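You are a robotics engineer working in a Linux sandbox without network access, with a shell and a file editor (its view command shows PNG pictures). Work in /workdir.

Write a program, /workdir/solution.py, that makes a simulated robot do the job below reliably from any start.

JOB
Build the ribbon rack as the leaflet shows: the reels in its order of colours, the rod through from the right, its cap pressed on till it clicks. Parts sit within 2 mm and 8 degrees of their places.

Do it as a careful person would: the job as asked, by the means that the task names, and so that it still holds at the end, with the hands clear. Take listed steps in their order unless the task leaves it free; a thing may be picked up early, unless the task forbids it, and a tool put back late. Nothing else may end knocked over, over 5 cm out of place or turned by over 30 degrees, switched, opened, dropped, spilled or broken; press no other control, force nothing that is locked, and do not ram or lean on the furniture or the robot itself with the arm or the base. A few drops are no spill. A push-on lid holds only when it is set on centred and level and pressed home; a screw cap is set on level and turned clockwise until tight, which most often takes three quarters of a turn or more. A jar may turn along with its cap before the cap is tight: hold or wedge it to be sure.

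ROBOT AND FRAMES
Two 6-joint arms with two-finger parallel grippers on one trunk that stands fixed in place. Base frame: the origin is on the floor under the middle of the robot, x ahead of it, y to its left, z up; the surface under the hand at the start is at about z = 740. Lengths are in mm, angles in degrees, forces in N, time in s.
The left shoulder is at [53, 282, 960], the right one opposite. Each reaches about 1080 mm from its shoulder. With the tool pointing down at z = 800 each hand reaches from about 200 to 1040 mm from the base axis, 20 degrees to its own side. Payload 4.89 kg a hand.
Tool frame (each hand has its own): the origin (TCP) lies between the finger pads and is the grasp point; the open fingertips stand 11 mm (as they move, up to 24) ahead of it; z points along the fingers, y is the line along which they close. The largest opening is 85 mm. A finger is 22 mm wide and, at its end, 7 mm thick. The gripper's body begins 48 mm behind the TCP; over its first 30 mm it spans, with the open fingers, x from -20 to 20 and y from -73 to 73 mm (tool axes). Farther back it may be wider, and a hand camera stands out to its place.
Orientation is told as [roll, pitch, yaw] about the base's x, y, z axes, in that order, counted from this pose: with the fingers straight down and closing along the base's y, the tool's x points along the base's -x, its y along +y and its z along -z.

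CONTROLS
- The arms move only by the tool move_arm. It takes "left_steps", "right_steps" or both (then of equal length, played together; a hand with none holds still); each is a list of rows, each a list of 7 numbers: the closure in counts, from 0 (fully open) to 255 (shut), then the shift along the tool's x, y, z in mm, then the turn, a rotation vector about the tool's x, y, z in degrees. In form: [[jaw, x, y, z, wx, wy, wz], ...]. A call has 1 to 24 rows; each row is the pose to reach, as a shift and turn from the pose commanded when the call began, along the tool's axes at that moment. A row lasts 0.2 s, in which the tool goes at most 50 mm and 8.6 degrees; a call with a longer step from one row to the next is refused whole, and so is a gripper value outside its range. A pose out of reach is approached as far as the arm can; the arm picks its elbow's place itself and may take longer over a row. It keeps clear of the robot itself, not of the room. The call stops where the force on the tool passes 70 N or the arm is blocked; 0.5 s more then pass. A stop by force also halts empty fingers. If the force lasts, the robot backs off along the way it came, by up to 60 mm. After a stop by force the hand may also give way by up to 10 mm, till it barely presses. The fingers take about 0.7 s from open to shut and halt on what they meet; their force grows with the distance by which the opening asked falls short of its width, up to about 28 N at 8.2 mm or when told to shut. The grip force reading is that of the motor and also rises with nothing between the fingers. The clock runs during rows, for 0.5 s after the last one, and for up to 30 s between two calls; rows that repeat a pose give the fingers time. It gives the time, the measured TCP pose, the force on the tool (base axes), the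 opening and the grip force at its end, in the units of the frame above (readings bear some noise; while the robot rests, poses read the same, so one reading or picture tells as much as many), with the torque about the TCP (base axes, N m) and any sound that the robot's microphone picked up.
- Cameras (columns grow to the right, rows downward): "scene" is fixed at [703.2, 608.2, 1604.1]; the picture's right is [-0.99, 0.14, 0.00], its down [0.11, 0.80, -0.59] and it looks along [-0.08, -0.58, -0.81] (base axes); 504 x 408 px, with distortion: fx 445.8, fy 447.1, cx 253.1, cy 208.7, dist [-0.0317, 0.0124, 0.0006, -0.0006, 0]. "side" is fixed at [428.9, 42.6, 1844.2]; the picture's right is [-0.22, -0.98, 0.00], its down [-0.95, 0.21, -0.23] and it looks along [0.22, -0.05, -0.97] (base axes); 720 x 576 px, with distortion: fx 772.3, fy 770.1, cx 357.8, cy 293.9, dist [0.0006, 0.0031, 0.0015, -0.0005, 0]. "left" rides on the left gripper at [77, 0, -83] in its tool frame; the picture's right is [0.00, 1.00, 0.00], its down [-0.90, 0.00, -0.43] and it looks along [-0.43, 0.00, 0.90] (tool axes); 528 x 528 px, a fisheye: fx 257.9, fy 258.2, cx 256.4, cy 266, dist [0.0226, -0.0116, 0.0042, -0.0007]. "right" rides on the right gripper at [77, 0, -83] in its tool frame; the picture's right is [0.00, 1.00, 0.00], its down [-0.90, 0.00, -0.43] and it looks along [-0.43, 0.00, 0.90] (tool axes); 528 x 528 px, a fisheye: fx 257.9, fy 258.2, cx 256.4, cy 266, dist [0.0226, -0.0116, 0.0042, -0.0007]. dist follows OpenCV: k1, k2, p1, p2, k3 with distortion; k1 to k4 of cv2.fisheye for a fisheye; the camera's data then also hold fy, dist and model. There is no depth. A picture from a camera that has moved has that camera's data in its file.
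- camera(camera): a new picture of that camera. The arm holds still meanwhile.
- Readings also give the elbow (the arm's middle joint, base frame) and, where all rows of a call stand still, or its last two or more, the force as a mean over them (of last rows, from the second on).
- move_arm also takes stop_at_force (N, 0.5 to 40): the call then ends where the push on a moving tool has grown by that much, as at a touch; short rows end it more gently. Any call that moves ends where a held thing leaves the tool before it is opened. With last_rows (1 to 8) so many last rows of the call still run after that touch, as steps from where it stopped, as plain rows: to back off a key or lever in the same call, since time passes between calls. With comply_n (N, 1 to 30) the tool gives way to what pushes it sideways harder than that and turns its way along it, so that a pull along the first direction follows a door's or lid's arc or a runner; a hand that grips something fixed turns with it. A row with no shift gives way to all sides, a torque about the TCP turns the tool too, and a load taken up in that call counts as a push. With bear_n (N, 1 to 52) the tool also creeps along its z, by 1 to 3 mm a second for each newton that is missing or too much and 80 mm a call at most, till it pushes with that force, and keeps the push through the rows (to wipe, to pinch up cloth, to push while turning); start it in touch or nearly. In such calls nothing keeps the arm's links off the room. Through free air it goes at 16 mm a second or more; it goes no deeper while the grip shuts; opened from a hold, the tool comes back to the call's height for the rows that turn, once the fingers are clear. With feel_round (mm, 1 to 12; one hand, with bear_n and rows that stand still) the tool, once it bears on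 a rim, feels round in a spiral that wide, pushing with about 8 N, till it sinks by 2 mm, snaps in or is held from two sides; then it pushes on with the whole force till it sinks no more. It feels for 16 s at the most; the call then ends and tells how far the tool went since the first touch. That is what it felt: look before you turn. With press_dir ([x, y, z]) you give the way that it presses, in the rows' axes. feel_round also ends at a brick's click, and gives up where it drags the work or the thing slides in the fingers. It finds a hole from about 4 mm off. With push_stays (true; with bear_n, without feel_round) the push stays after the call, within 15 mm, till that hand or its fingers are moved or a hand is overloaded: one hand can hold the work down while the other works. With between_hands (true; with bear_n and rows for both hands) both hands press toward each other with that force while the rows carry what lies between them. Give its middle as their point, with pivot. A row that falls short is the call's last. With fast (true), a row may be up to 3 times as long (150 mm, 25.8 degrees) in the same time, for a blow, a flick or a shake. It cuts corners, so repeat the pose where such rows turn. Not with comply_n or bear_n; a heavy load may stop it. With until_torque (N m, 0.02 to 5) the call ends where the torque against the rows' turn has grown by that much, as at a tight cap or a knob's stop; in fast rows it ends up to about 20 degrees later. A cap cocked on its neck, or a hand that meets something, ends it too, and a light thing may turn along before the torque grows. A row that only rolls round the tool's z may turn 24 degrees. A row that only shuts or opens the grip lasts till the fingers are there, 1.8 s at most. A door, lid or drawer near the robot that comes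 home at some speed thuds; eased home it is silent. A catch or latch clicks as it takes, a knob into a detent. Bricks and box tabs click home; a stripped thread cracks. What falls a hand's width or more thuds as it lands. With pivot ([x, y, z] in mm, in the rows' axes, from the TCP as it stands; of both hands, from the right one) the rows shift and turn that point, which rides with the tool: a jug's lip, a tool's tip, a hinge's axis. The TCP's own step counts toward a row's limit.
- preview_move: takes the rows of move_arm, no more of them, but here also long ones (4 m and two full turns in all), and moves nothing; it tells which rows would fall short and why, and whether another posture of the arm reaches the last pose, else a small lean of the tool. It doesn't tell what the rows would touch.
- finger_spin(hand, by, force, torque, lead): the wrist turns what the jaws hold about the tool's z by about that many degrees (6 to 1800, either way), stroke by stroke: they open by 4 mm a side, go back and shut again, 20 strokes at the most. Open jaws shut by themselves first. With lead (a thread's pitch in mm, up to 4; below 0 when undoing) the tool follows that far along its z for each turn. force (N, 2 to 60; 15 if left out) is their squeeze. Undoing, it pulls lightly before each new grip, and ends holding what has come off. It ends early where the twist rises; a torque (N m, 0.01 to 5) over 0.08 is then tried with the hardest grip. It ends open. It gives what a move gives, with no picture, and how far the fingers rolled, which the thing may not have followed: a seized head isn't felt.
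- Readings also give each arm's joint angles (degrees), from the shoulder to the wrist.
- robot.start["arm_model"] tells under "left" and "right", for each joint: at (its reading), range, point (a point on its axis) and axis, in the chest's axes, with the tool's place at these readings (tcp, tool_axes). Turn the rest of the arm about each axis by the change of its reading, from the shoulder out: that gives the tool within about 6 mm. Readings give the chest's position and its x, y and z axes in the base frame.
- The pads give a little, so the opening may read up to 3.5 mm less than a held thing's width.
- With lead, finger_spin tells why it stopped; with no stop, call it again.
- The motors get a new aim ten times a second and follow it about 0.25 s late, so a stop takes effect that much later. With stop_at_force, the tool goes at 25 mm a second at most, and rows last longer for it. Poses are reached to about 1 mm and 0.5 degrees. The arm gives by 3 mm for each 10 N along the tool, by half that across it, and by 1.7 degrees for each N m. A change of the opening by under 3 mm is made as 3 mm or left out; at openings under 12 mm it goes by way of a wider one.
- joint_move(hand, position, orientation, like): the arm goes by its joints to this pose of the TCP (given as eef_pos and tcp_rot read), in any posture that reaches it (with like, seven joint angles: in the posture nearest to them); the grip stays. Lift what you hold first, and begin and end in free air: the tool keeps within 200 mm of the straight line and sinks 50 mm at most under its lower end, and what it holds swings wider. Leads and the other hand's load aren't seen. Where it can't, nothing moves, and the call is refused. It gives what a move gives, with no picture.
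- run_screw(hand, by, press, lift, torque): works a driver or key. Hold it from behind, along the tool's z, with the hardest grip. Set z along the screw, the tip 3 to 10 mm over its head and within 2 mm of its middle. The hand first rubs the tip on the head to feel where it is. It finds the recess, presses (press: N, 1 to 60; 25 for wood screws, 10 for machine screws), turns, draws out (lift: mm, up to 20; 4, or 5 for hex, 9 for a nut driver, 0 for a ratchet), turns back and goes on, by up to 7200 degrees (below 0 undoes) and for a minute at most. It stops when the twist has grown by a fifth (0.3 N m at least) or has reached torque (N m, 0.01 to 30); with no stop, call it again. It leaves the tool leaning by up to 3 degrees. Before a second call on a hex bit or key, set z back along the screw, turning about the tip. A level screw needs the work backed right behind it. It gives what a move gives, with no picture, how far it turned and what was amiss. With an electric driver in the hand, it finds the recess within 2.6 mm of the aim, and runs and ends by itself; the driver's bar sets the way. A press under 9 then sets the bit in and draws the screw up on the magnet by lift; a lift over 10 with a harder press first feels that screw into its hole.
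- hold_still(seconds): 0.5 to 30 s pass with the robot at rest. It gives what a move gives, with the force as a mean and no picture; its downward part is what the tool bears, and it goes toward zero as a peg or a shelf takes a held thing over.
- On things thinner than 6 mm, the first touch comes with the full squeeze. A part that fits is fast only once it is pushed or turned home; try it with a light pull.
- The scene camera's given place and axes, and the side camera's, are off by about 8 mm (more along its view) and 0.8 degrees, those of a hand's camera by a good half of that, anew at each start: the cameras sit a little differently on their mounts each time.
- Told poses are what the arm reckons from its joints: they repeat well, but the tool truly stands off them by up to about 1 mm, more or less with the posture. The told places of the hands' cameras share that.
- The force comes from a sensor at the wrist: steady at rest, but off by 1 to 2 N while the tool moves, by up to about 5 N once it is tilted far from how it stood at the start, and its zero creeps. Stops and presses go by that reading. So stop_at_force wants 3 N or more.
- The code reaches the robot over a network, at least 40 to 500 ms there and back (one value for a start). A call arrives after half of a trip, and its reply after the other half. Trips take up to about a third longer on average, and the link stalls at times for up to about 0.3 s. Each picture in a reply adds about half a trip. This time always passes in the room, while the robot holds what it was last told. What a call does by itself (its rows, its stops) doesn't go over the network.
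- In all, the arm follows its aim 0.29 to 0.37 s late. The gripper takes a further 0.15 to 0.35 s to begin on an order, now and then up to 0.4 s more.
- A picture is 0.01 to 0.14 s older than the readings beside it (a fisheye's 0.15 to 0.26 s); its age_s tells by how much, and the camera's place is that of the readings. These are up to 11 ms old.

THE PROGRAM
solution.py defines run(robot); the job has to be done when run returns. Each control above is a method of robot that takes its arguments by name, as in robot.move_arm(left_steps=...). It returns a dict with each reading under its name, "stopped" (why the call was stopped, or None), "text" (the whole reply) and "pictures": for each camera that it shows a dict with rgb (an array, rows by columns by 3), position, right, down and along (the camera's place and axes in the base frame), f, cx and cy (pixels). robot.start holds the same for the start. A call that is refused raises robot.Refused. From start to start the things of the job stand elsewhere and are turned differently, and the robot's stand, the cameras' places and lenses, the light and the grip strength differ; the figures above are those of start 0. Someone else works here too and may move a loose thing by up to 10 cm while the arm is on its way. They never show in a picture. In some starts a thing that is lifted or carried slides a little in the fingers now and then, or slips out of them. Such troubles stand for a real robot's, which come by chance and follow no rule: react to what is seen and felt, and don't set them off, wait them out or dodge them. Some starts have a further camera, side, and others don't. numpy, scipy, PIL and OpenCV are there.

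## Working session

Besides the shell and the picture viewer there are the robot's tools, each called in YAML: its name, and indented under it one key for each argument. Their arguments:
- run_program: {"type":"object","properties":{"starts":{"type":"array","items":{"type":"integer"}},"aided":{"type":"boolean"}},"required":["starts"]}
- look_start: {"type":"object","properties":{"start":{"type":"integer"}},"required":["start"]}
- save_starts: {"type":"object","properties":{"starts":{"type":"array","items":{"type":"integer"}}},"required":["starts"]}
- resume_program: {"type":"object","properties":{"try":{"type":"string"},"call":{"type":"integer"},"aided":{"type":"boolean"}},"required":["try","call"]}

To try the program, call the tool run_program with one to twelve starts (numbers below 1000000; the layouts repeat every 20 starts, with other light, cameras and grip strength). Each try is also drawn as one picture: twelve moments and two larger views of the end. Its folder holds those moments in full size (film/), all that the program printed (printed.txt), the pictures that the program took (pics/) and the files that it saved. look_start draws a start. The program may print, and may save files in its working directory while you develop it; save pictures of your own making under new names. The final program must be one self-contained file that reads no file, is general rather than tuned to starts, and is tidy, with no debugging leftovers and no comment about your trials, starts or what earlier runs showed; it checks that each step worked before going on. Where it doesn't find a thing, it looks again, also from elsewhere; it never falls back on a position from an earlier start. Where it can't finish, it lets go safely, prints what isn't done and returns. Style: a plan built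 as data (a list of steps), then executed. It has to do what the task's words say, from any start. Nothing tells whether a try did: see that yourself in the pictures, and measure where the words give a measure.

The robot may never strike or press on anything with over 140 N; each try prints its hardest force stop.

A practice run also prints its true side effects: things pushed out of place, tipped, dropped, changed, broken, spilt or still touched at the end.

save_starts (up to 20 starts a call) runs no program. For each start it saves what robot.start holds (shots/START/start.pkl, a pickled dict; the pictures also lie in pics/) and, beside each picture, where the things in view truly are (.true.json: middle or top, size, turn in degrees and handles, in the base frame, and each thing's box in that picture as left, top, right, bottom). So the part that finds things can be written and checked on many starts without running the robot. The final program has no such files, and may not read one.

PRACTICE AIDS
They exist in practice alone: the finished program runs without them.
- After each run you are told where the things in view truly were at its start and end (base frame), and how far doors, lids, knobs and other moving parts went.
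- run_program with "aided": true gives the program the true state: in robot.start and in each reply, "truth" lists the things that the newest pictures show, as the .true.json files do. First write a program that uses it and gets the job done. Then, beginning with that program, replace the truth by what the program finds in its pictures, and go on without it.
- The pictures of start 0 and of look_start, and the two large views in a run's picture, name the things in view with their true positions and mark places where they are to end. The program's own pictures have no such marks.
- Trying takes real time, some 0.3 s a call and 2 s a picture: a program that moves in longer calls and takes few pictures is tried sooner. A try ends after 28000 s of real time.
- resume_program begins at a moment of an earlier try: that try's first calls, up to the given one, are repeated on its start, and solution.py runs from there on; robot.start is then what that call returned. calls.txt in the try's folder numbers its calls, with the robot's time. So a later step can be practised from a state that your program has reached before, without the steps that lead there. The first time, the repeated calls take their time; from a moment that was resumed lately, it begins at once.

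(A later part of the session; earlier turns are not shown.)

```bash
cd /workdir && cat src/40_arm.py src/50_bench.py
```

```text
# --------------------------------------------------------------------------
# Arms
# --------------------------------------------------------------------------
DOWN = np.diag([-1.0, 1.0, -1.0])
MIRROR = np.diag([1.0, -1.0, 1.0, 1.0])
FOOT = np.array([60.0, -420.0, 960.0])          # of the right arm; the left one is its mirror image
UPPER_ARM, FOREARM, WRIST_SIDE, WRIST_LINK, HAND_LENGTH = 425.0, 392.0, 134.0, 100.0, 242.0
LINK_RADIUS = 62.0
STAND_CORNER = np.array([150.0, 805.0])         # x and z of the front edge of the robot's own stand
BOWL = np.array([-Z] + [(*(r * p), -np.sqrt(1 - r * r)) for r in (0.6, 0.95) for p in arc(1, step=45)])
SHUT = 255


class Link:
    """The robot's controls and its newest readings."""

    def __init__(self, robot):
        self.robot, self.readings = robot, dict(robot.start)
        self.clicked = False

    def call(self, control, **arguments):
        try:
            reply = getattr(self.robot, control)(**arguments)
        except self.robot.Refused as refusal:
            raise Setback(f"the robot refused a call: {refusal}") from None
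        self.readings.update(reply)
        self.clicked |= bool(re.search("heard.*(click|snap)", reply["text"]))
        return reply


@dataclass
class Posture:
    roll: float                     # the last joint's angle
    strain: float                   # grows toward the limits of reach; 1 at the limit
    joints: np.ndarray              # points along the forearm and the wrist


def wrist_axes(at, z):
    """For the right arm: the wrist's middle, the arm's sideways axis and the wrist link's direction."""
    wrist = at - HAND_LENGTH * z
    x, y, _ = wrist - FOOT
    swing = np.arctan2(y, x) - np.arcsin(min(1.0, WRIST_SIDE / np.hypot(x, y)))
    side = np.array([-np.sin(swing), np.cos(swing), 0])
    return wrist, side, unit(np.cross(z, side))


def spaced(start, goals, mm):
    """The way through some poses in steps that suit a row."""
    path = []
    for goal in goals:
        distance, angle = gap(start, goal)
        count = int(max(distance / mm, angle / 6.8, 0.001) + 0.9999)
        path += [between(start, goal, (i + 1) / count) for i in range(count)]
        start = goal
    return path


class Hand:
    def __init__(self, link, side):
        self.link, self.side = link, side
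        self.mount, self.offset = pose(), np.zeros(3)
        self.jaw = 0
        self.load = None            # the thing in the fingers
        self.held = None            # its pose in the tool's frame
        self.pinch = None           # how it is held
        self.backing = False        # it stands behind the rod's knob

    def reading(self, name):
        return self.link.readings[f"{self.side}_{name}"]

    @property
    def tool(self):
        axes = Rotation.from_euler("xyz", self.reading("tcp_rot"), degrees=True).as_matrix() @ DOWN
        return pose(self.reading("eef_pos") + self.offset, axes)

    @property
    def width(self):
        return self.reading("width")

    @property
    def busy(self):
        return self.backing or self.load is not None

    @property
    def shape(self):
        return gripper_shape(round(85 * (1 - self.jaw / SHUT) if self.load is None else self.width))

    def sided(self, tool):
        """Turns a pose of the right hand into this hand's, and back."""
        return MIRROR @ tool @ MIRROR if self.side == "left" else tool

    def posture(self, tool):
        tool = self.sided(tool)
        x, z = tool[:3, 0], tool[:3, 2]
        wrist, side, link = wrist_axes(tool[:3, 3], z)
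        end = wrist - WRIST_LINK * link - WRIST_SIDE * side
        span = min(norm(end - FOOT), UPPER_ARM + FOREARM)
        along = (UPPER_ARM ** 2 - FOREARM ** 2 + span ** 2) / (2 * span)
        toward = unit(end - FOOT)
        elbow = FOOT + along * toward + np.sqrt(max(UPPER_ARM ** 2 - along ** 2, 0)) * np.cross(toward, side)
        roll = np.degrees(np.arctan2(np.cross(x, link) @ z, -link @ x))
        joints = np.array([wrist + 50 * z, wrist, wrist - WRIST_LINK * link, end, (2 * end + elbow) / 3])
        off_the_stand = max(1, (joints[:, ::2] - STAND_CORNER).max(1).min())
        strain = max(abs(roll) / 168, (norm(end - FOOT) - 400) / 400, 265 / span, z @ side / 0.96, z @ side / -0.8,
                     260 / norm((wrist - FOOT)[:2]), (LINK_RADIUS + 15) / off_the_stand)
        return Posture(roll, strain, joints * self.sided(pose((1, 1, 1)))[:3, 3])

    def sweep(self, start, goal):
        """Poses on the straight way between two, turning as the wrist can."""
        first, last = self.posture(start).roll, self.posture(goal).roll
        start, goal = self.sided(start), self.sided(goal)
        distance, angle = gap(start, goal)
        path = []
        for share in np.linspace(0, 1, int(max(distance / 14, abs(last - first) / 2.1, angle / 2.1)) + 2):
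            at, z = (start[:3, k] + share * (goal[:3, k] - start[:3, k]) for k in (3, 2))
            z = unit(z)
            x = rotation(z * (first + share * (last - first))) @ -wrist_axes(at, z)[2]
            path.append(self.sided(pose(at, np.array([x, np.cross(z, x), z]).T)))

    def rows(self, path):
        """As many of the path's first poses as one call takes."""
        back = inverse(self.tool)
        steps = itertools.takewhile(lambda step: gap(step, pose())[1] < 120, (back @ p for p in path[:24]))
        return [[self.jaw, *map(float, step[:3, 3]), *map(float, rotation_vector(step))] for step in steps]

    def move(self, *goals, mm=45, guard=None):
        """Goes straight through some poses. Tells whether a touch or a jam ended that early."""
        path = [*goals, goals[-1], goals[-1]]
        options = {"stop_at_force": guard} if guard else {}
        for _ in range(20):
            path = spaced(self.tool, path, mm)
            rows = self.rows(path)
            stopped = self.link.call("move_arm", **{f"{self.side}_steps": rows}, **options)["stopped"]
            if self.load:
                self.load.pose = self.tool @ self.held
            self.check_load()
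            path = path[len(rows):]
            if stopped or len(path) < 2:
                return bool(stopped)
        return True

    def check_load(self):
        thing = self.load
        if thing and self.width < max(self.pinch.width - 4.5, 2):
            self.load = thing.leeway = None
            raise Setback(f"the {thing.name} has left the {self.side} hand")

    def set_jaw(self, opening):
        self.jaw = int(np.clip(SHUT * (1 - opening / 85), 0, SHUT))

    def fingers(self, opening):
        self.set_jaw(opening)
        self.link.call("move_arm", **{f"{self.side}_steps": [[self.jaw, 0, 0, 0, 0, 0, 0]] * 2})

    def look(self):
        view = View(self, self.link.call("camera", camera=self.side)["pictures"][self.side])
        self.check_load()
        return view


# --------------------------------------------------------------------------
# The bench: what stands where, and how the hands get about and look at it
# --------------------------------------------------------------------------
PARKED = pose((420, -520, 1020), DOWN)
HEADROOM, ARMS_APART = 12.0, 180.0
SHOWN = 0.55                        # share of a part's edges that show when it is there


class Bench:
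    def __init__(self, robot):
        link = Link(robot)
        self.left, self.right = self.hands = Hand(link, "left"), Hand(link, "right")
        things = [Thing("leaflet", ROOM), Thing("base", BASE, "wood"), Thing("holder", HOLDER),
                  Thing("stand", STAND), Thing("rod", ROD, "dark"), Thing("cap", CAP, "dark"),
                  Thing("ruler", RULER, "brass")]
        things += [Thing(f"{side} cheek", CHEEK, "dark") for side in ("left", "right")]
        things += [Thing(f"divider {n}", DIVIDER, "pale") for n in range(1, 7)]
        self.reels = [Thing(f"{colour} reel", REEL, colour) for colour in RIBBONS]
        self.things = {thing.name: thing for thing in things + self.reels}
        self.base, self.room = self.things["base"], self.things["leaflet"]
        self.table = None           # x and y ranges of the table top
        self.done = set()           # titles of the steps that are done
        self.askew = itertools.cycle((0, 30, -30))      # each search looks from other sides than the last

    def known(self, *without):
        placed = (t for t in self.things.values() if t.pose is not None and t not in without)
        return [t for t in placed if t.leeway is not None or t is self.base]

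    def riders(self, thing):
        """The parts that go with a thing: for the base, those that sit in it."""
        return [t for t in self.things.values() if t.seat is not None and thing is self.base]

    def surroundings(self, thing, *without):
        """What a search for a thing takes as given; the stand may have moved with the rod."""
        return self.known(thing, *self.riders(thing), *[self.things["stand"]] * (thing.kind is ROD), *without)

    def searcher(self, thing, views):
        whole, riders = thing, self.riders(thing)
        if riders:
            shape = Shape().add(thing.shape, pose())
            for part in riders:
                shape.add(part.shape, part.seat)
            whole = Thing("rack", Kind(shape.done(), thing.kind.rests), thing.paint)
        return Search(whole, views, self.surroundings(thing))

    def other(self, hand):
        return self.right if hand is self.left else self.left

    def note(self, thing, at, leeway=RESTING):
        """Records where a thing is; what sits in the base goes with the base."""
        thing.pose, thing.leeway = at, leeway
        for part in self.riders(thing):
            part.pose = at @ part.seat

    def lose(self, thing):
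        thing.leeway = thing.seat = None
        self.done.discard(thing.name)

    # ---- room to move ----

    def skyline(self, *without):
        """How high things stand on the table map, each made wider by the headroom."""
        heights = np.zeros(TableMap.SIZE, np.float32)
        hulls = [place(t.pose, hull) for t in self.known(*without) for hull in t.shape.hulls]
        for hull in sorted(hulls, key=lambda h: h[:, 2].max()):
            if hull[:, 2].max() < TABLE + 300:
                outline = cv2.convexHull(TableMap.cells(hull).astype(np.int32))
                cv2.fillConvexPoly(heights, outline, float(hull[:, 2].max() - TABLE))
        return TableMap.widened(heights, HEADROOM)

    def arm_room(self, hand, tool, skyline):
        """Clearance of the arm behind a tool pose; below 0 where it does not reach."""
        posture = hand.posture(tool)
        if posture.strain > 1:
            return -1.0
        under = posture.joints[:, None] + LINK_RADIUS * BOWL
        over = under[..., 2] - TABLE - sample(skyline, TableMap.cells(under), cv2.INTER_NEAREST)
        beside = ROOM.shape.distance(place(inverse(self.room.pose), posture.joints)) - LINK_RADIUS
        return min(over.min(), beside.min()) - 8

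    def clearance(self, shape, poses, *without):
        """Least distance of a shape at some poses from the known things, up to 12 mm."""
        margins = {thing: 8 * (thing is self.room) for thing in self.known(*without)}
        return min([12] + [clearance(shape, poses, t.shape, t.pose, 12 + m) - m for t, m in margins.items()])

    def travel(self, hand, goal):
        """Goes to a pose, as high over the table as the things on the way demand."""
        if not self.other(hand).busy:
            self.park(self.other(hand))
        self.cross(hand, goal)

    def park(self, hand):
        if gap(hand.tool, hand.sided(PARKED))[0] > 20:
            self.cross(hand, hand.sided(PARKED))

    def cross(self, hand, goal):
        skyline = self.skyline(hand.load)
        points = hand.shape.points[::2]
        if hand.load:
            points = np.vstack([points, place(hand.held, hand.load.shape.points)])
        for _ in range(3):
            path = hand.sweep(hand.tool, goal)
            needs = []
            for tool in path:
                arm = hand.posture(tool).joints[:, None] + LINK_RADIUS * BOWL
                body = np.vstack([place(tool, points), arm.reshape(-1, 3)])
                ground = TABLE + sample(skyline, TableMap.cells(body), cv2.INTER_NEAREST)
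                needs.append(max(0, (ground + HEADROOM - body[:, 2]).max()))
            needs = maximum_filter1d(needs, 7)
            lifts = np.minimum(np.maximum.accumulate(needs), np.maximum.accumulate(needs[::-1])[::-1])
            way = [shifted(tool, lift * Z) for tool, lift in zip(path, lifts)]
            hand.move(*way[:-1:3], way[-1], goal, mm=45)
            distance, angle = gap(hand.tool, goal)
            if distance < 3 and angle < 1.5:
                return
        raise Setback(f"the {hand.side} hand did not get where it was sent")

    # ---- looking ----

    def viewpoint(self, hand, target, distance, yaw, slant):
        """The free pose nearest to one whose camera looks at a point along yaw, slanted from straight down."""
        skyline, options = self.skyline(), []
        for turned, leaned, farther in itertools.product(range(-180, 180, 15), (0, 12, -12, 25, 40), (0, 50, 110)):
            tool = turn(Z, yaw + turned) @ turn(Y, 25 - slant - leaned) @ pose(axes=DOWN)
            tool = shifted(tool, target - place(tool @ CAMERA, (0, -0.1 * distance, distance + farther)))
            options.append((abs(turned) + 2 * abs(leaned) + farther, tool))
        shape, other = gripper_shape(85), self.other(hand)
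        bulky = [(ROOM.shape, self.room.pose)] + [(other.shape, other.tool)] * other.busy
        other_arm = other.posture(other.tool if other.busy else other.sided(PARKED)).joints[:, None]
        for _, tool in sorted(options, key=lambda option: option[0]):
            points = place(tool, shape.points)
            over = points[:, 2] - TABLE - sample(skyline, TableMap.cells(points), cv2.INTER_NEAREST)
            if (over.min() > 15 and self.arm_room(hand, tool, skyline) > 10
                    and norm(hand.posture(tool).joints - other_arm, axis=2).min() > ARMS_APART
                    and all(clearance(shape, [tool], *obstacle, 30) >= 30 for obstacle in bulky)):
                return tool
        raise Setback(f"the {hand.side} hand finds no place to look from")

    def look_at(self, hand, target, distance, yaw, slant):
        hand.set_jaw(0 if hand.load else 85)
        self.travel(hand, self.viewpoint(hand, np.asarray(target, float), distance, yaw, slant))
        return hand.look()

    def overview(self, height=975):
        """Pictures of the whole table."""
        views = []
        for hand, ys in ((self.right, (-180, -460)), (self.left, (100, 380))):
            hand.set_jaw(85)
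            for x, y in ((500, ys[0]), (760, ys[0]), (760, ys[1]), (500, ys[1])):
                tool = pose((x, y, height), DOWN)
                if self.room.leeway is None:
                    hand.move(tool)
                else:
                    self.travel(hand, tool)
                views.append(hand.look())
            hand.move(hand.sided(PARKED))
        return views

    def refined(self, thing, views, at, leeway):
        """A fit of a thing from a pose that is close to the true one."""
        guess = Guess(thing.shape, at, leeway, self.base.pose[:3, :3])
        fit(views, [guess], [(t.shape, t.pose) for t in self.known(thing)], (3, 2, 1.5))
        return guess

    def shows(self, thing, views, mm, degrees, any_way=True):
        """Tells whether the views show a thing about where it was, and if so updates its pose."""
        search = self.searcher(thing, views)
        guess = search.near(thing.pose, mm, degrees, thing.leeway)
        if any_way and guess.quality < 0.7 and thing is not self.base:
            rival = search.at(thing.kind.spot(thing.pose), thing.kind.rests)
            rival.merit -= self.doubt(thing, rival, search)
            guess = rival if rival.merit > max(SURE, guess.merit + 0.1) else guess
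        if guess.likely:
            self.note(thing, guess.pose, guess.leeway)
            if thing is self.base:
                level = on_table(*guess.pose[:2, 3], heading(guess.pose))
                self.note(thing, self.refined(thing, views, level, SETTLED).pose)
        return guess.likely

    def sight(self, thing, views, mm=4, degrees=3, any_way=True):
        """Updates a thing's pose from some views; it counts as lost if they do not show it."""
        if not self.shows(thing, views, mm, degrees, any_way):
            self.lose(thing)
            raise Setback(f"the {thing.name} is not where it was")

    def in_rack(self, thing, views):
        """The best fit of a part at its place in the rack."""
        starts = (self.base.pose @ nudged(thing.home, np.array([x, 0, 0, 0, lean, 0]), 6 * Z)
                  for x in thing.kind.track for lean in thing.kind.sway)
        guess = max((self.refined(thing, views, at, SEATED) for at in starts), key=lambda guess: guess.quality)
        guess.merit, guess.leeway = SURE + guess.quality - SHOWN, LOOSE
        return guess

    def shows_in_rack(self, thing, views):
        """Tells whether the views show a part at its place in the rack, and if so notes it there."""
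        guess = self.in_rack(thing, views)
        if guess.merit > SURE:
            self.note(thing, guess.pose, LOOSE)
        return guess.merit > SURE

    def shows_held(self, hand, views):
        """Tells whether the views show the hand's load, and if so notes how it lies in the fingers."""
        thing = hand.load
        guess = self.searcher(thing, views).near(thing.pose, 4, 6, thing.kind.slip, hand.tool[:3, :3])
        if guess.likely:
            thing.pose, hand.held = guess.pose, inverse(hand.tool) @ guess.pose
        return guess.likely

    def measure(self, hand, views):
        """Finds the held part and the base; a hand over the rack stands back if its load hides too much."""
        if not self.shows_held(hand, views):
            raise Setback(f"the {hand.load.name} does not show in the fingers")
        if hand.load.kind is ROD:
            self.sight(self.base, views, 2, 1)
        elif not self.shows(self.base, views, 2, 1):
            here = hand.tool
            self.sight(self.base, [self.look_at(hand, self.base.middle, 290, heading(here) + 180, 25)], 2, 1)
            self.travel(hand, here)

    def search(self, thing, views, rests, last=None):
        """Fits of a thing at the likeliest spots on the table, or round a pose that it last had; the best first."""
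        area, spots = TableMap.area(*self.table), [] if last is None else [thing.kind.spot(last)]
        for around in spots:
            area &= TableMap.area(*np.repeat(around, 2) + (-150, 150, -150, 150))
        search = self.searcher(thing, views)
        spots += search.spots(area, 16 if thing.paint is None else 5 if rests else 3)
        guesses = [search.at(spot, rests) for spot in spots]
        if last is not None and rests and thing is not self.base:
            guesses += [search.near(last, 4, 4, LOOSE), search.below(last)]
        if thing.home is not None and thing.kind in PLATES:
            guesses.append(search.tipped(self.base.pose @ thing.home))
        if thing.home is not None:
            guesses.append(self.in_rack(thing, views))
        for guess in guesses:
            guess.merit -= self.doubt(thing, guess, search)
        return sorted(guesses, key=lambda guess: -guess.merit)

    def doubt(self, thing, guess, search):
        """What speaks against a fit: a wrong colour, or a place that is off the table or taken up already."""
        x0, x1, y0, y1 = self.table
        middle = place(guess.pose, thing.shape.middle)[:2]
        outside = norm(middle - np.clip(middle, (x0 + 20, y0), (x1, y1)))
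        sunk = 0 if guess.leeway is RESTING else TABLE - place(guess.pose, thing.shape.corners)[:, 2].min()
        slotted = sunk < -3 and (abs(guess.pose[2, 0]) < 0.2 if thing.kind in PLATES else thing.kind is RULER)
        holders = [self.base, self.things["holder"]] if slotted else []
        others = self.surroundings(thing, self.room, *holders)
        overlap = -min([0] + [clearance(thing.kind.bulk, [guess.pose], t.kind.bulk, t.pose) for t in others])
        errors = search.colour_errors(guess.pose) if thing.paint in RIBBONS else {thing.paint: 0}
        colour = max(0, errors[thing.paint] - 32) / 15 + max(0, errors[thing.paint] - min(errors.values()) - 2) / 10
        return outside / 10 + max(0, sunk - 2) / 4 + max(0, overlap - 3) / 4 + colour

    def likeliest(self, thing, views, last=None, tumbled=True):
        """The best fit of a thing as it would rest, or else as it may have tumbled."""
        guesses = self.search(thing, views, thing.kind.rests, last)
        if tumbled and thing is not self.base and all(guess.merit < SURE + 0.5 for guess in guesses):
            guesses += self.search(thing, views, None, last)
        nothing = Guess(thing.shape, pose(), LOOSE)
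        return max([nothing] + guesses, key=lambda guess: guess.merit + 0.1 * (guess.leeway is RESTING))

    def look_round(self, thing, last, views):
        """Looks for a thing near a pose, from up to three sides; gives the best fit and adds to the views."""
        target, askew = np.r_[thing.kind.spot(last), TABLE + 20], next(self.askew)
        hand, inward = (self.left, -1) if target[1] > 0 else (self.right, 1)
        for side in (0, 90, -90):
            views.append(self.look_at(hand, target, 240, side * inward + askew, 15 if side else 5))
            if thing is not self.base and self.base.leeway is not None and norm(target - self.base.middle) < 220:
                self.shows(self.base, views, 8, 4)
            best = self.likeliest(thing, views, last, tumbled=side != 0)
            if best.merit > SURE if side else best.merit > SURE + 0.3 and best.leeway is RESTING:
                break
        return best

    def find(self, thing):
        """Looks for a lost thing: where it was last seen, then all over the table, then closely where it may be."""
        views = []
        best = None if thing.pose is None else self.look_round(thing, thing.pose, views)
        if not best or best.merit <= SURE:
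            best = self.likeliest(thing, views + self.overview(950))
        if 0.4 < best.merit <= SURE:
            best = self.look_round(thing, best.pose, [])
        if best.merit <= SURE:
            raise Setback(f"the {thing.name} is nowhere to be seen")
        self.note(thing, best.pose, best.leeway)
```

```bash
cd /workdir && ls runs/035_start135 runs/035_start135/film | head -60; cat runs/035_start135/log.txt | tail -80; cat mx.py
```

```text
runs/035_start135:
calls.txt
film
film.png
log.txt
pics
printed.txt
solution.py
states.pkl

runs/035_start135/film:
00_0s.png
01_23s.png
02_61s.png
03_120s.png
04_163s.png
05_205s.png
06_264s.png
07_370s.png
08_460s.png
09_614s.png
10_764s.png
11_905s.png
[300 0s] STEP blue reel cpu 1
[302 782s]   sight base m1.64 q0.82 n693 moved[-0.1  0.   0.2] 0.1deg cpu0.3 
[302 782s]   in_rack blue reel 1 q0.32 n24 [-0.  0.  0.]
[302 782s]   search blue reel 1 views rests -24.64[ 623. -142.  790.] -24.98[ 610. -141.  863.] -26.82[ 612. -175.  767.]
[304 788s]   sight base m1.64 q0.81 n1363 moved[-0.  -0.3  0.1] 0.2deg cpu0.7 
[304 788s]   in_rack blue reel 2 q0.32 n45 [-0.4  0.   0.1]
[304 788s]   search blue reel 2 views rests -11.00[ 633. -110.  792.] -24.55[ 623. -141.  790.] -24.94[ 620. -135.  864.]
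[304 788s]   in_rack blue reel 2 q0.32 n45 [-0.4  0.   0.1]
[304 788s]   search blue reel 2 views free -24.55[ 623. -141.  790.] -30.95[ 593. -154.  751.]
[307 801s]   sight base m1.66 q0.82 n2124 moved[-0.  -0.2  0.2] 0.1deg cpu1.0 
[307 801s]   in_rack blue reel 3 q0.28 n57 [-0.4  0.   0.1]
[307 801s]   search blue reel 3 views rests -24.53[ 623. -142.  790.] -25.01[ 620. -135.  861.] -25.09[ 616. -175.  787.]
[307 801s]   in_rack blue reel 3 q0.28 n57 [-0.4  0.   0.1]
[307 801s]   search blue reel 3 views free -24.53[ 623. -142.  790.] -25.17[ 610. -173.  787.]
[325 839s]   in_rack blue reel 11 q0.31 n143 [-2.2 -0.  -0. ]
[325 839s]   search blue reel 11 views rests 1.04[ 982. -681.  767.] -2.57[1014. -531.  767.] -2.73[1051.  143.  751.]
[325 839s]   in_rack blue reel 11 q0.31 n143 [-2.2 -0.  -0. ]
[325 839s]   search blue reel 11 views free -1.89[ 969. -688.  748.] -4.84[1060.  154.  754.] -20.90[1031. -521.  776.]
[327 850s]   in_rack blue reel 1 q0.00 n0 [0. 0. 0.]
[327 850s]   search blue reel 1 views rests 1.90[ 986. -690.  771.] 1.86[ 986. -690.  771.] 1.80[ 988. -689.  767.]
[327 850s]   find blue reel True 
[327 850s]   grip blue reel w54+18 right c1.8 t19/11 s0
[328 854s]   ! stopped in row 5 (right hand): the force on the tool passed its limit at 19 [] ('right', array([ 953.8, -702.2,  879.6]), array([-4.3,  1.9,  2.2]))
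[329 856s]   ! stopped in row 4 (right hand): the force on the tool passed its limit at 10 [] ('right', array([ 960.6, -700.7,  870.5]), array([-1.9,  1.2,  0.5]))
[330 858s]   ! stopped in row 4 (right hand): the force on the tool passed its limit at 70 [] ('right', array([ 970.5, -695.3,  861.6]), array([-0.2, -0.5,  0.2]))
[330 858s] PRINT blue reel: the right hand did not get where it was sent
[332 860s] STEP blue reel cpu 19
[332 860s]   grip blue reel w54+18 right c1.9 t19/11 s0
[335 869s]   sight blue reel m1.84 q0.83 n86 moved[-0.2 -0.3  0.2] 0.2deg cpu0.1 
[337 873s]   sight blue reel m1.64 q0.92 n93 moved[0.3 0.3 1.2] 0.2deg cpu0.1 
[338 876s]   fingers right 0 -> 53.2
[340 881s]   held blue reel m1.35 q0.94 n85 moved[-0.1 -1.5  2.8] 3.2deg cpu0.1  w 52.8
[340 881s]   sight base m1.45 q0.85 n511 moved[ 0.3 -0.3  0.3] 0.1deg cpu0.2 
[342 883s]   held blue reel m1.40 q0.96 n86 moved[0.  0.  0.1] 0.0deg cpu0.1  w 52.8
[342 883s]   sight base m1.44 q0.85 n531 moved[-0.1  0.3  0.1] 0.0deg cpu0.2 
[345 892s]   fingers right 60 -> 60.8
[347 894s]   sight base m1.55 q0.83 n621 moved[-0.2 -0.4  0.2] 0.0deg cpu0.3 
[347 894s]   in_rack blue reel 1 q0.76 n44 [-0.7  0.1  0.2]
[351 905s] PRINT the rack is built
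[351 905s] END cpu 22 rss 275
# usage: mx.py RUN:call[:thing] ... [-r] [-hN] : one crop (about the thing, or the middle) from each, with the world as known after that call
from ov import *
ims=[]; raw='-r' in sys.argv; half=([int(a[2:]) for a in sys.argv if a.startswith('-h')] or [140])[0]; k=max(1,round(280/half)); cache={}
for a in [a for a in sys.argv[1:] if a[0]!='-']:
    r,n,*name=a.split(':'); n=int(n); run=glob.glob(f'/workdir/runs/{r}*')[0].split('/')[-1]
    S=cache.get(run) or cache.setdefault(run,states(run)); b,v=view_at(run,n,S)
    im=draw(v,[] if raw else [(t.shape,t.pose) for t in b.known(b.room)]+[(b.things[x].shape,b.things[x].pose) for x in name if b.things[x].leeway is None],scale=k)
    c=v.project(b.things[name[0]].middle) if name else np.array([264,280]); c=np.clip((c*k).astype(int),half*k,(528-half)*k)
    im=im[c[1]-half*k:c[1]+half*k,c[0]-half*k:c[0]+half*k].copy(); cv2.putText(im,a,(5,20),0,.6,(0,255,255),2); ims.append(im)
m=min(len(ims),3 if len(ims)!=4 else 2)
while len(ims)%m: ims.append(ims[0]*0)
out=np.vstack([np.hstack(ims[i:i+m]) for i in range(0,len(ims),m)]); z=min(1,1260/out.shape[1]); cv2.imwrite("/workdir/v/a.png",cv2.resize(out,None,fx=z,fy=z,interpolation=cv2.INTER_AREA))
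```

```bash
cd /workdir && cat src/60_grips.py src/70_handling.py
```

```text
# --------------------------------------------------------------------------
# Choosing a grip that suits both where a part lies and where it is to go
# --------------------------------------------------------------------------
STEEPEST = 66.0                     # greatest tilt of the tool
LOOK_FROM = 50.0                    # height over a grip from which the part is looked at


@dataclass
class Grip:
    hand: Hand
    tool: np.ndarray                # the tool's pose in the part's frame
    start: np.ndarray               # the part's pose now, rolled to suit if it is round
    goal: np.ndarray                # the part's pose where it is to go
    short: float                    # how far short of the goal the fingers have to let go
    cost: float


def tilt(tools):
    return np.degrees(np.arccos(np.clip(-tools[..., 2, 2], -1, 1)))


def holds_of(pinch):
    """Tool poses in the part's frame, and how far down the list of holds each one is."""
    tools, ranks = [], []
    for (rank, (x, z, bite)), angle, flip in itertools.product(enumerate(pinch.holds), range(96), pinch.flips):
        reach = pose((0, 0, bite - fingertip(pinch.width)))
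        tools.append(pinch.frame @ pose((x, 0, z)) @ turn(Y, 3.75 * angle) @ turn(Z, flip) @ reach)
        ranks.append(rank)
    return np.array(tools), np.array(ranks)


def pad_contact(pinch, tool, bite):
    """Length of the patch over which the pads bear on the part, some way in from their tips."""
    x0, x1, z0, z1 = pinch.face
    x, z = np.meshgrid(np.arange(x0, x1 + 0.1, 0.5), np.arange(z0, z1 + 0.1, 0.5))
    local = place(inverse(tool) @ pinch.frame, np.c_[x.ravel(), 0 * x.ravel(), z.ravel()])
    tip = fingertip(pinch.width)
    under = local[(np.abs(local[:, 0]) < 10.5) & (local[:, 2] < tip - bite) & (local[:, 2] > tip - 36)]
    return norm(np.ptp(under, axis=0)) if len(under) else 0.0


def tightness(room, least):
    return np.inf if room < least else 0.04 * max(0, 7 - room) ** 2


def choose_grip(bench, thing, start, pinch, goals, way, hands=None):
    """The cheapest grip that brings a thing from a pose to one of some goals along a last way, or None."""
    kind, skyline = thing.kind, bench.skyline(thing)
    holds, ranks = holds_of(pinch)
    perched = bench.clearance(kind.shape, [start], thing) < 3
    starts = np.array([start @ turn(X, roll) for roll in range(0, 360 if kind.round else 1, 15)])
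    goals = np.array(goals)
    picking, placing = (tilt(poses[:, None] @ holds) for poses in (starts, goals))
    costs = ((picking[:, None] / 30) ** 2 + (placing[None] / 30) ** 2 + 0.4 * ranks
             + np.where((picking[:, None] > STEEPEST) | (placing[None] > STEEPEST), np.inf, 0))
    shut, loose, wide = (gripper_shape(opening) for opening in (pinch.width, pinch.loose, pinch.wide))

    @functools.lru_cache(maxsize=None)
    def raised(s, h):
        """The hold, lifted clear of what the part lies on."""
        tool = starts[s] @ holds[h]
        lift = max(0, TABLE + 1.2 - place(tool, shut.corners)[:, 2].min())
        if kind.round and picking[s, h] > 45 and abs(start[2, 0]) > 0.9:
            lift = max(lift, 0.2 * np.ptp(pinch.face[:2]))
        if perched:
            lack = 1.8 - bench.clearance(shut, [shifted(tool, lift * Z)], thing)
            lift += lack if 0 < lack < 12 else 0
        return tuple(np.round(starts[s][2, :3] * lift, 1))

    @functools.lru_cache(maxsize=None)
    def contact_cost(h, lift):
        hold = shifted(holds[h], lift)
        length = pad_contact(pinch, hold, 3 if kind.round else 0.5)
        fouled = min(clearance(fingers, [hold], kind.shape, pose()) for fingers in (loose, wide))
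        return np.inf if length < 5 or fouled < 0.8 else (8 / length) ** 2

    @functools.lru_cache(maxsize=None)
    def pick_cost(s, h):
        tool = starts[s] @ shifted(holds[h], raised(s, h))
        if any(gap(tool, old)[0] < 6 and gap(tool, old)[1] < 12 for old in thing.spurned):
            return np.inf
        column = [shifted(tool, up * Z) for up in (0, 12, 28, LOOK_FROM)]
        return tightness(bench.clearance(wide, column, thing), 1.0)

    @functools.lru_cache(maxsize=None)
    def place_cost(g, h, lift):
        tool = goals[g] @ shifted(holds[h], lift)

        def room_to_let_go(short):
            at = shifted(tool, short * unit(way))
            room = bench.clearance(loose, [at], thing)
            fits = place(at, shut.corners)[:, 2].min() > TABLE + 0.5 and room > (1.5 if kind.short < 20 else 5)
            return room * fits

        if not room_to_let_go(kind.short):
            return np.inf, 0
        short = next(short for short in np.linspace(0, kind.short, 12) if room_to_let_go(short))
        rest = [shifted(tool, share * way) for share in (0.3, 0.6, 1) if share * norm(way) > short]
        room = min(room_to_let_go(short), bench.clearance(shut, rest, thing))
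        return tightness(room, 0.8) + 1.5 * short / kind.short, short

    @functools.lru_cache(maxsize=None)
    def arm_cost(hand, at_goal, index, h, lift):
        tool = (goals if at_goal else starts)[index] @ shifted(holds[h], lift)
        ends = tool, shifted(tool, way if at_goal else LOOK_FROM * Z)
        if min(bench.arm_room(hand, end, skyline) for end in ends) < 0:
            return np.inf
        return max(hand.posture(end).strain for end in ends) ** 6 + max(0, hand.sided(tool)[1, 3]) / 200

    best = Grip(None, None, None, None, 0, 40.0)
    for s, g, h in zip(*np.unravel_index(np.argsort(costs, axis=None), costs.shape)):
        if costs[s, g, h] >= best.cost:
            break
        lift = raised(s, h)
        for hand in (hands or bench.hands) if pick_cost(s, h) < np.inf else ():
            cost = costs[s, g, h] + pick_cost(s, h)
            for extra in (lambda: arm_cost(hand, False, s, h, lift), lambda: contact_cost(h, lift),
                          lambda: arm_cost(hand, True, g, h, lift), lambda: place_cost(g, h, lift)[0]):
                cost += extra() if cost < best.cost else 0
            if cost < best.cost:
                hold = shifted(holds[h], lift)
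                cost += abs(hand.posture(starts[s] @ hold).roll - hand.posture(goals[g] @ hold).roll) / 300
            if cost < best.cost:
                best = Grip(hand, hold, starts[s], goals[g], place_cost(g, h, lift)[1], cost)
    return best if best.hand else None


# --------------------------------------------------------------------------
# Taking parts up, setting them down and letting them into their seats
# --------------------------------------------------------------------------
GUARD = 6.0                         # N at which a careful move stops
NUDGES = 0.6 * np.array([(0, 0), (0, 0), (1, 0), (-1, 0), (0, 1), (0, -1), (1, 1), (-1, -1), (1, -1), (-1, 1)])


def close_by(A, B, mm, degrees):
    distance, angle = gap(A, B)
    return distance < mm and angle < degrees


def off_the_table(tool, pinch):
    lowest = place(tool, gripper_shape(pinch.width).corners)[:, 2].min()
    return shifted(tool, max(0, TABLE + 1.2 - lowest) * Z)


def squared(held, hold):
    """A part's pose in the tool's frame, once the closing pads have centred it and set it square."""
    spin = rotation_vector(held[:3, :3] @ hold[:3, :3])[1]
    return pose(place(held, hold[:3, 3]) * (1, 0, 1)) @ turn(Y, spin) @ inverse(hold)


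def draw_out(bench, hand):
    """Draws a part that has just been gripped sideways from under whatever overhangs it."""
    thing = hand.load
    snug = min(0, bench.clearance(thing.shape, [thing.pose], thing))

    def room(shifts):
        moves = np.array([pose(shift) for shift in shifts])
        return min(bench.clearance(thing.shape, moves @ thing.pose, thing),
                   bench.clearance(hand.shape, moves @ hand.tool, thing))

    def merit(step):
        aside, up = room([step / 3, 2 * step / 3, step]), room(step + np.outer(range(6, 60, 6), Z))
        return min(aside - snug, 0.5) + min(up, 5) - norm(step) / 30

    if room(np.outer(range(6, 60, 6), Z)) < snug - 1:
        steps = [np.array([*side, 2]) for mm in (12, 24, 36) for side in arc(mm, step=30)]
        hand.move(shifted(hand.tool, max(steps, key=merit)), mm=5, guard=GUARD)


def take(bench, thing, pinch, goals, way, hands=None):
    """Picks a thing up with a grip that suits one of the goals. Gives the grip, or None if there is none."""
    for _ in range(4):
        grip = choose_grip(bench, thing, thing.pose, pinch, goals, way, hands)
        if grip is None:
            return None
        hand, thing.pose = grip.hand, grip.start
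        hand.set_jaw(pinch.wide)
        thing.spurned.append(grip.start @ grip.tool)
        bench.travel(hand, shifted(grip.start @ grip.tool, LOOK_FROM * Z))
        bench.sight(thing, [hand.look()])
        if not close_by(thing.pose, grip.start, 4, 5):
            thing.spurned.pop()
            continue
        tool = off_the_table(thing.pose @ grip.tool, pinch)
        hand.move(shifted(tool, 0.8 * LOOK_FROM * Z), tool, mm=5, guard=GUARD)
        bench.sight(thing, [hand.look()], any_way=False)
        tool = off_the_table(thing.pose @ grip.tool, pinch)
        if not close_by(hand.tool, tool, 1.5, 3) and close_by(hand.tool, tool, 5, 6):
            hand.move(tool, mm=2.5, guard=GUARD)
        if close_by(hand.tool, tool, 2.5, 4):
            hand.fingers(0)
            if max(-4, 2 - pinch.width) < hand.width - pinch.width < 2.5:
                hand.load, hand.pinch, hand.held = thing, pinch, squared(inverse(hand.tool) @ thing.pose, grip.tool)
                thing.seat = None
                draw_out(bench, hand)
                return grip
            hand.fingers(pinch.wide)
        hand.move(shifted(hand.tool, LOOK_FROM * Z))
    raise Setback(f"the {thing.name} could not be gripped")


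def release(bench, hand, leeway):
    """Lets go, draws the hand up along its pads and looks where the part has stayed."""
    thing, hand.load = hand.load, None
    thing.leeway, thing.spurned = leeway, []
    hand.fingers(hand.pinch.loose)
    closing = hand.tool[:3, 1]
    clear = shifted(hand.tool, 24 * unit(Z - closing * closing[2]))
    hand.move(between(hand.tool, clear, 0.5), clear, shifted(clear, 36 * Z), mm=20)
    return hand.look()


def elbow_room(bench, thing, points):
    """How far each of some points is from the other things and from the table's edge."""
    free = np.uint8((bench.skyline(thing) == 0) & TableMap.area(*bench.table))
    return sample(cv2.distanceTransform(free, cv2.DIST_L2, 5), TableMap.cells(points)) * TableMap.CELL


def free_spots(bench, thing, wish, margin=45):
    """Places within both hands' reach with room for a thing and a hand round it, the nearest first."""
    spots = np.array(list(itertools.product(range(420, 760, 20), range(-260, 261, 20))), float)
    lack = np.maximum(0, thing.shape.radius + margin - elbow_room(bench, thing, spots))
    return spots[np.argsort(norm(spots - wish[:2], axis=1) + 12 * lack)]


def resting_poses(kind, spot, rests):
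    yaws = range(0, 360, 60) if kind.shape.radius < 60 else (90, -90)
    return [on_table(*spot, yaw) @ shifted(rest, -place(rest, kind.shape.middle) * (1, 1, 0)) @ twin
            for rest in rests for twin in kind.twins for yaw in yaws]


def set_down(bench, hand, goal):
    """Puts what the hand holds on the table."""
    thing = hand.load
    bench.travel(hand, shifted(goal @ inverse(hand.held), 18 * Z))
    if thing is not bench.base:
        bench.shows_held(hand, [hand.look()])
    tool = off_the_table(goal @ inverse(hand.held), hand.pinch)
    hand.move(shifted(tool, 8 * Z), tool, mm=3, guard=GUARD)
    thing.pose = goal
    bench.sight(thing, [release(bench, hand, RESTING)])


def put_away(bench, hand):
    """Puts what the hand holds on a free place: in a stable way if the grip allows one, else as it hangs."""
    thing, skyline = hand.load, bench.skyline(hand.load)
    spots = free_spots(bench, thing, thing.middle)
    for spot in spots[:40:4]:
        goals = resting_poses(thing.kind, spot, hand.pinch.onto)
        if thing.kind.round:
            goals = [goal @ turn(X, roll) for goal in goals for roll in range(0, 360, 30)]
        for goal in sorted(goals, key=lambda goal: gap(goal, thing.pose)[1] + 3 * tilt(goal @ inverse(hand.held))):
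            tool = goal @ inverse(hand.held)
            if (tilt(tool) < STEEPEST and off_the_table(tool, hand.pinch)[2, 3] - tool[2, 3] < 12
                    and bench.arm_room(hand, tool, skyline) > 0 and bench.clearance(hand.shape, [tool], thing) > 5):
                return set_down(bench, hand, goal)
    lowest = place(thing.pose, thing.shape.corners)[:, 2].min()
    set_down(bench, hand, shifted(thing.pose, (*(spots[0] - thing.middle[:2]), TABLE - lowest)))


def drag(bench, thing):
    """Bears on a thing with shut fingers and draws it by a free way toward more room. Tells whether it could."""
    skyline, points = bench.skyline(thing), place(thing.pose, thing.shape.points)
    top = pose((*thing.middle[:2], points[norm((points - thing.middle)[:, :2], axis=1) < 13, 2].max()))

    def room(step):
        return bench.clearance(thing.shape, [shifted(thing.pose, step * i / 12) for i in range(1, 13)], thing)

    snug = min(1, room(0 * X))
    steps = [np.array([*side, 0]) for mm in (15, 35, 60) for side in arc(mm, step=15)]
    steps = sorted((step for step in steps if room(step) > snug - 1),
                   key=lambda step: -elbow_room(bench, thing, points + step).mean())
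    hands = sorted(bench.hands, key=lambda hand: hand.sided(top)[1, 3])
    for step, lean, hand, yaw in itertools.product(steps[:6], (0, 15, 30), hands, range(0, 360, 30)):
        tool = top @ turn(Z, yaw) @ turn(Y, lean) @ pose(fingertip(0) * Z, DOWN)
        way = [shifted(tool, shift) for shift in (LOOK_FROM * Z, 20 * Z, 0 * Z, step / 2, step)]
        reached = min(bench.arm_room(hand, at, skyline) for at in way) > 0
        if reached and bench.clearance(gripper_shape(0), way, thing) > 2:
            hand.set_jaw(0)
            bench.travel(hand, way[0])
            hand.move(way[1], shifted(tool, -4 * Z), mm=3, guard=GUARD)
            bearing = shifted(hand.tool, -2.5 * Z)
            hand.move(bearing, shifted(bearing, step), mm=4, guard=3 * GUARD)
            hand.move(shifted(hand.tool, LOOK_FROM * Z), mm=20)
            return True
    return False


def move_aside(bench, thing, handy):
    """Lays a thing in the open, if possible in a handy pose; where there is no room for any pinch, drags it."""
    spots = free_spots(bench, thing, np.array([540, 40]))[:12:8]

    @functools.lru_cache(maxsize=None)
    def goals(pinch, picky):
        poses = [goal for spot in spots for goal in resting_poses(thing.kind, spot, pinch.onto)]
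        return [goal for goal in poses if not picky or handy(goal)]

    for picky, slack, pinch in itertools.product((True, False), (18, 8), thing.kind.pinches):
        grip = goals(pinch, picky) and take(bench, thing, replace(pinch, slack=slack), goals(pinch, picky), 18 * Z)
        if grip:
            return set_down(bench, grip.hand, grip.goal)
    dragged = drag(bench, thing)
    thing.leeway, thing.spurned = None, []
    if not dragged:
        raise Setback(f"no hand can get at the {thing.name}")


def seat_error(bench, thing):
    """Shift along the rack's axes, and angle, by which a part is off its place."""
    now, home, kind = inverse(bench.base.pose) @ thing.pose, thing.home, thing.kind
    ways = [now @ twin for twin in kind.twins]
    angle = min(gap(rolled_like(way, home) if kind.round else way, home)[1] for way in ways)
    return place(now, kind.shape.middle) - place(home, kind.shape.middle), angle


def sits(bench, thing, play=(0, 0, 0)):
    shift, angle = seat_error(bench, thing)
    return norm(np.maximum(np.abs(shift) - play - thing.kind.play * X, 0)) < 1.8 and angle < 7


def fetch(bench, thing, hands=None):
    """Takes a thing so that it can go to its seat; the grip's goal is given in the rack's frame."""
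    kind = thing.kind
    for _ in range(4):
        if thing.leeway is None:
            bench.find(thing)
        rack = bench.base.pose
        goals = [rack @ thing.home @ turn(X, lean) @ twin for lean in kind.leans for twin in kind.twins]
        errand = kind.pinches[0], goals, rack[:3, :3] @ kind.approach, hands
        grip = take(bench, thing, *errand)
        if grip:
            grip.goal = inverse(rack) @ grip.goal
            return grip
        move_aside(bench, thing, lambda at: choose_grip(bench, thing, at, *errand))
    raise Setback(f"no grip brings the {thing.name} to its seat")


def tool_at(bench, grip, shift):
    """The tool's pose with the held part shifted off its seat along the rack's axes."""
    return bench.base.pose @ shifted(grip.goal, shift) @ inverse(grip.hand.held)


def line_up(bench, grip, shift, pictures=None):
    """Measures part and base and corrects the hand, till the part stands at a shift from its seat."""
    for _ in range(4):
        bench.measure(grip.hand, pictures() if pictures else [grip.hand.look()])
        tool = tool_at(bench, grip, shift)
        settled, near = (close_by(grip.hand.tool, tool, *limits) for limits in ((2, 1.2), (12, 15)))
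        if near:
            grip.hand.move(tool, mm=20)
        else:
            bench.travel(grip.hand, tool)
        if settled:
            break
    if not near:
        raise Setback(f"the {grip.hand.load.name} cannot be lined up with its seat")


def let_in(bench, grip):
    """Lowers the held part into its seat; after a touch on the way it lifts and lines up anew."""
    hand, thing = grip.hand, grip.hand.load
    above = np.array(thing.kind.approach, float)
    bench.travel(hand, tool_at(bench, grip, above))
    for nudge in NUDGES * max(1, thing.kind.play):
        line_up(bench, grip, above + (*nudge, 0))
        depths = np.r_[above[2]:14:-5, 14:grip.short:-2.5, grip.short]
        hand.move(*(tool_at(bench, grip, (*nudge, depth)) for depth in depths[1:]), mm=5.1, guard=GUARD)
        left = seat_error(bench, thing)[0][2]
        if left < thing.kind.short + 1:
            return
        hand.move(shifted(hand.tool, (above[2] - left) * Z), mm=15)
    raise Setback(f"the {thing.name} does not go into its seat")
```

```bash
cd /workdir && export OMP_NUM_THREADS=1 OPENBLAS_NUM_THREADS=1 && python3 mx.py 035_start135:327 035_start135:335 -r -h264; sed -n '326,340p' runs/035_start135/calls.txt | cut -c1-400; cat runs/035_start135/printed.txt | head
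```

```text
326 849.5 s move_arm
327 849.6 s camera
328 854.0 s move_arm
329 856.0 s move_arm
330 857.5 s move_arm
331 859.0 s move_arm
332 860.4 s move_arm
333 866.0 s move_arm
334 869.4 s move_arm
335 869.6 s camera
336 873.3 s move_arm
337 873.5 s camera
338 876.3 s move_arm
339 881.2 s move_arm
340 881.3 s camera
blue reel: the right hand did not get where it was sent
the rack is built
```

View /workdir/v/a.png

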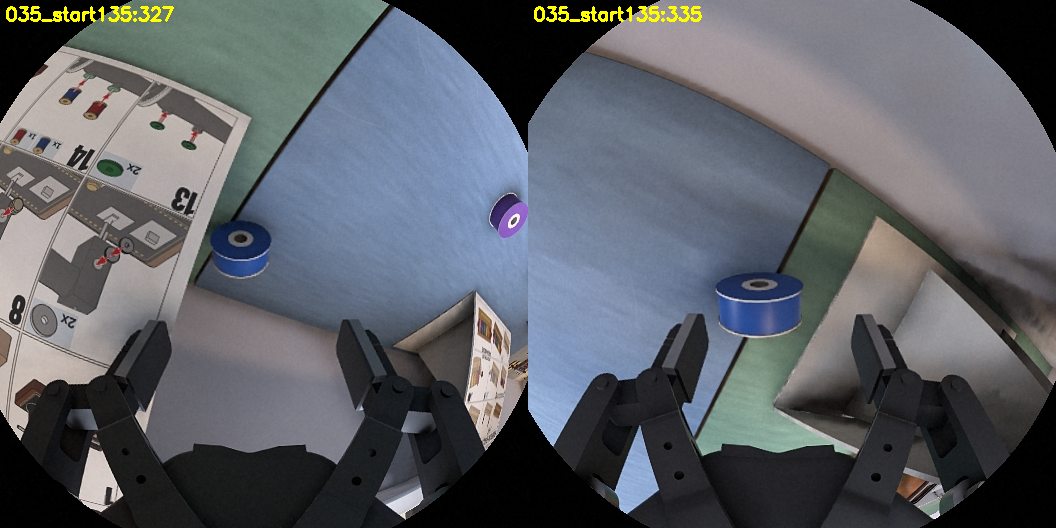

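View /workdir/runs/035_start135/film.png

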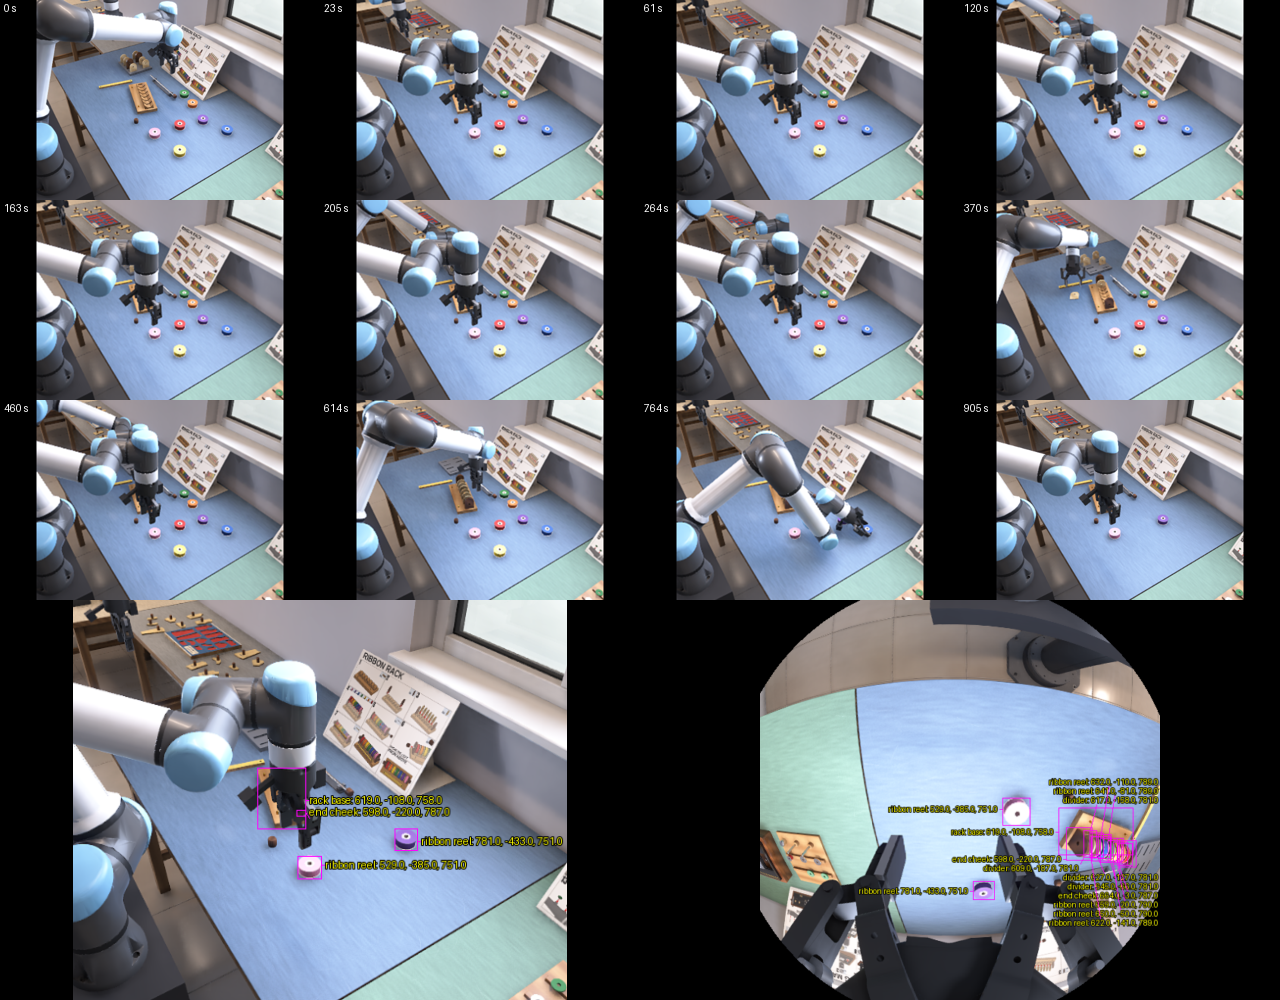

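```bash
cd /workdir && export OMP_NUM_THREADS=1 OPENBLAS_NUM_THREADS=1 && python3 - <<'E'
import cv2,glob,numpy as np
ims=[]
for s in (0,3,6,9,12,15):
    for cam in ('left','right'):
        f=glob.glob(f'shots/{s}/pics/*_{cam}.png')[0]
        im=cv2.resize(cv2.imread(f),(315,315),interpolation=cv2.INTER_AREA); cv2.putText(im,f'{s}{cam}',(5,20),0,.6,(0,255,255),2); ims.append(im)
cv2.imwrite('v/a.png',np.vstack([np.hstack(ims[i:i+4]) for i in range(0,12,4)]))
E
grep -n "room\b\|ROOM\|class TableMap" -n src/30_vision.py src/80_steps.py src/90_plan.py; sed -n '/^class TableMap/,/^def \|^class [^T]/p' src/30_vision.py
```

```text
src/30_vision.py:96:        """1 where the picture shows the room rather than the fingers or the lens's rim."""
src/30_vision.py:225:class TableMap:
src/80_steps.py:22:        thing.pose, thing.leeway = thing.pose if thing is bench.room else None, None
src/80_steps.py:26:    bench.note(bench.room, on_table(*foot, 0))
src/80_steps.py:31:    bench.note(bench.base, calibrate(bench.hands, close, bench.base, [bench.room]))
class TableMap:
    """Pictures laid flat on a level plane: rows along x, columns along y."""
    CELL, ORIGIN, SIZE = 2.0, np.array([100.0, -860.0]), (560, 860)

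    @classmethod
    def of(cls, views, images, height):
        strips = []
        for cells in np.array_split(np.indices(cls.SIZE, np.int16).transpose(1, 2, 0), 16):
            points = np.dstack([cells * cls.CELL + cls.ORIGIN, np.full(cells.shape[:2], TABLE + height)])
            total, weights = 0, 1e-3
            for view, image in zip(views, images):
                pixels = view.project(points)
                weight = sample(view.open, pixels) * (300 / norm(points - view.eye, axis=2)) ** 6
                total, weights = total + weight * sample(image, pixels), weights + weight
            strips.append(np.float32(total / weights))
        return np.vstack(strips)

    @classmethod
    def area(cls, x0, x1, y0, y1):
        mask = np.zeros(cls.SIZE, bool)
        (r0, c0), (r1, c1) = np.maximum((np.array([[x0, y0], [x1, y1]]) - cls.ORIGIN) / cls.CELL, 0).astype(int)
        mask[r0:r1, c0:c1] = True
        return mask

    @classmethod
    def cells(cls, points):
        """Column and row under each point."""
        return ((points[..., :2] - cls.ORIGIN) / cls.CELL)[..., ::-1].round()

    @classmethod
    def widened(cls, values, mm):
        size = 2 * int(mm / cls.CELL) + 1
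        return cv2.dilate(values, cv2.getStructuringElement(cv2.MORPH_ELLIPSE, (size, size)))

    @classmethod
    def mean(cls, values, length, width):
        size = int(width / cls.CELL) | 1, int(length / cls.CELL) | 1
        return cv2.boxFilter(values, -1, size, borderType=cv2.BORDER_CONSTANT)

    @classmethod
    def peaks(cls, values, count, apart, least=-np.inf):
        values, found = values.copy(), []
        while len(found) < count and values.max() > least:
            row, column = np.unravel_index(values.argmax(), values.shape)
            found.append(np.array([row, column]) * cls.CELL + cls.ORIGIN)
            cv2.circle(values, (int(column), int(row)), int(apart / cls.CELL), -1e9, -1)
        return found


class Search:
```

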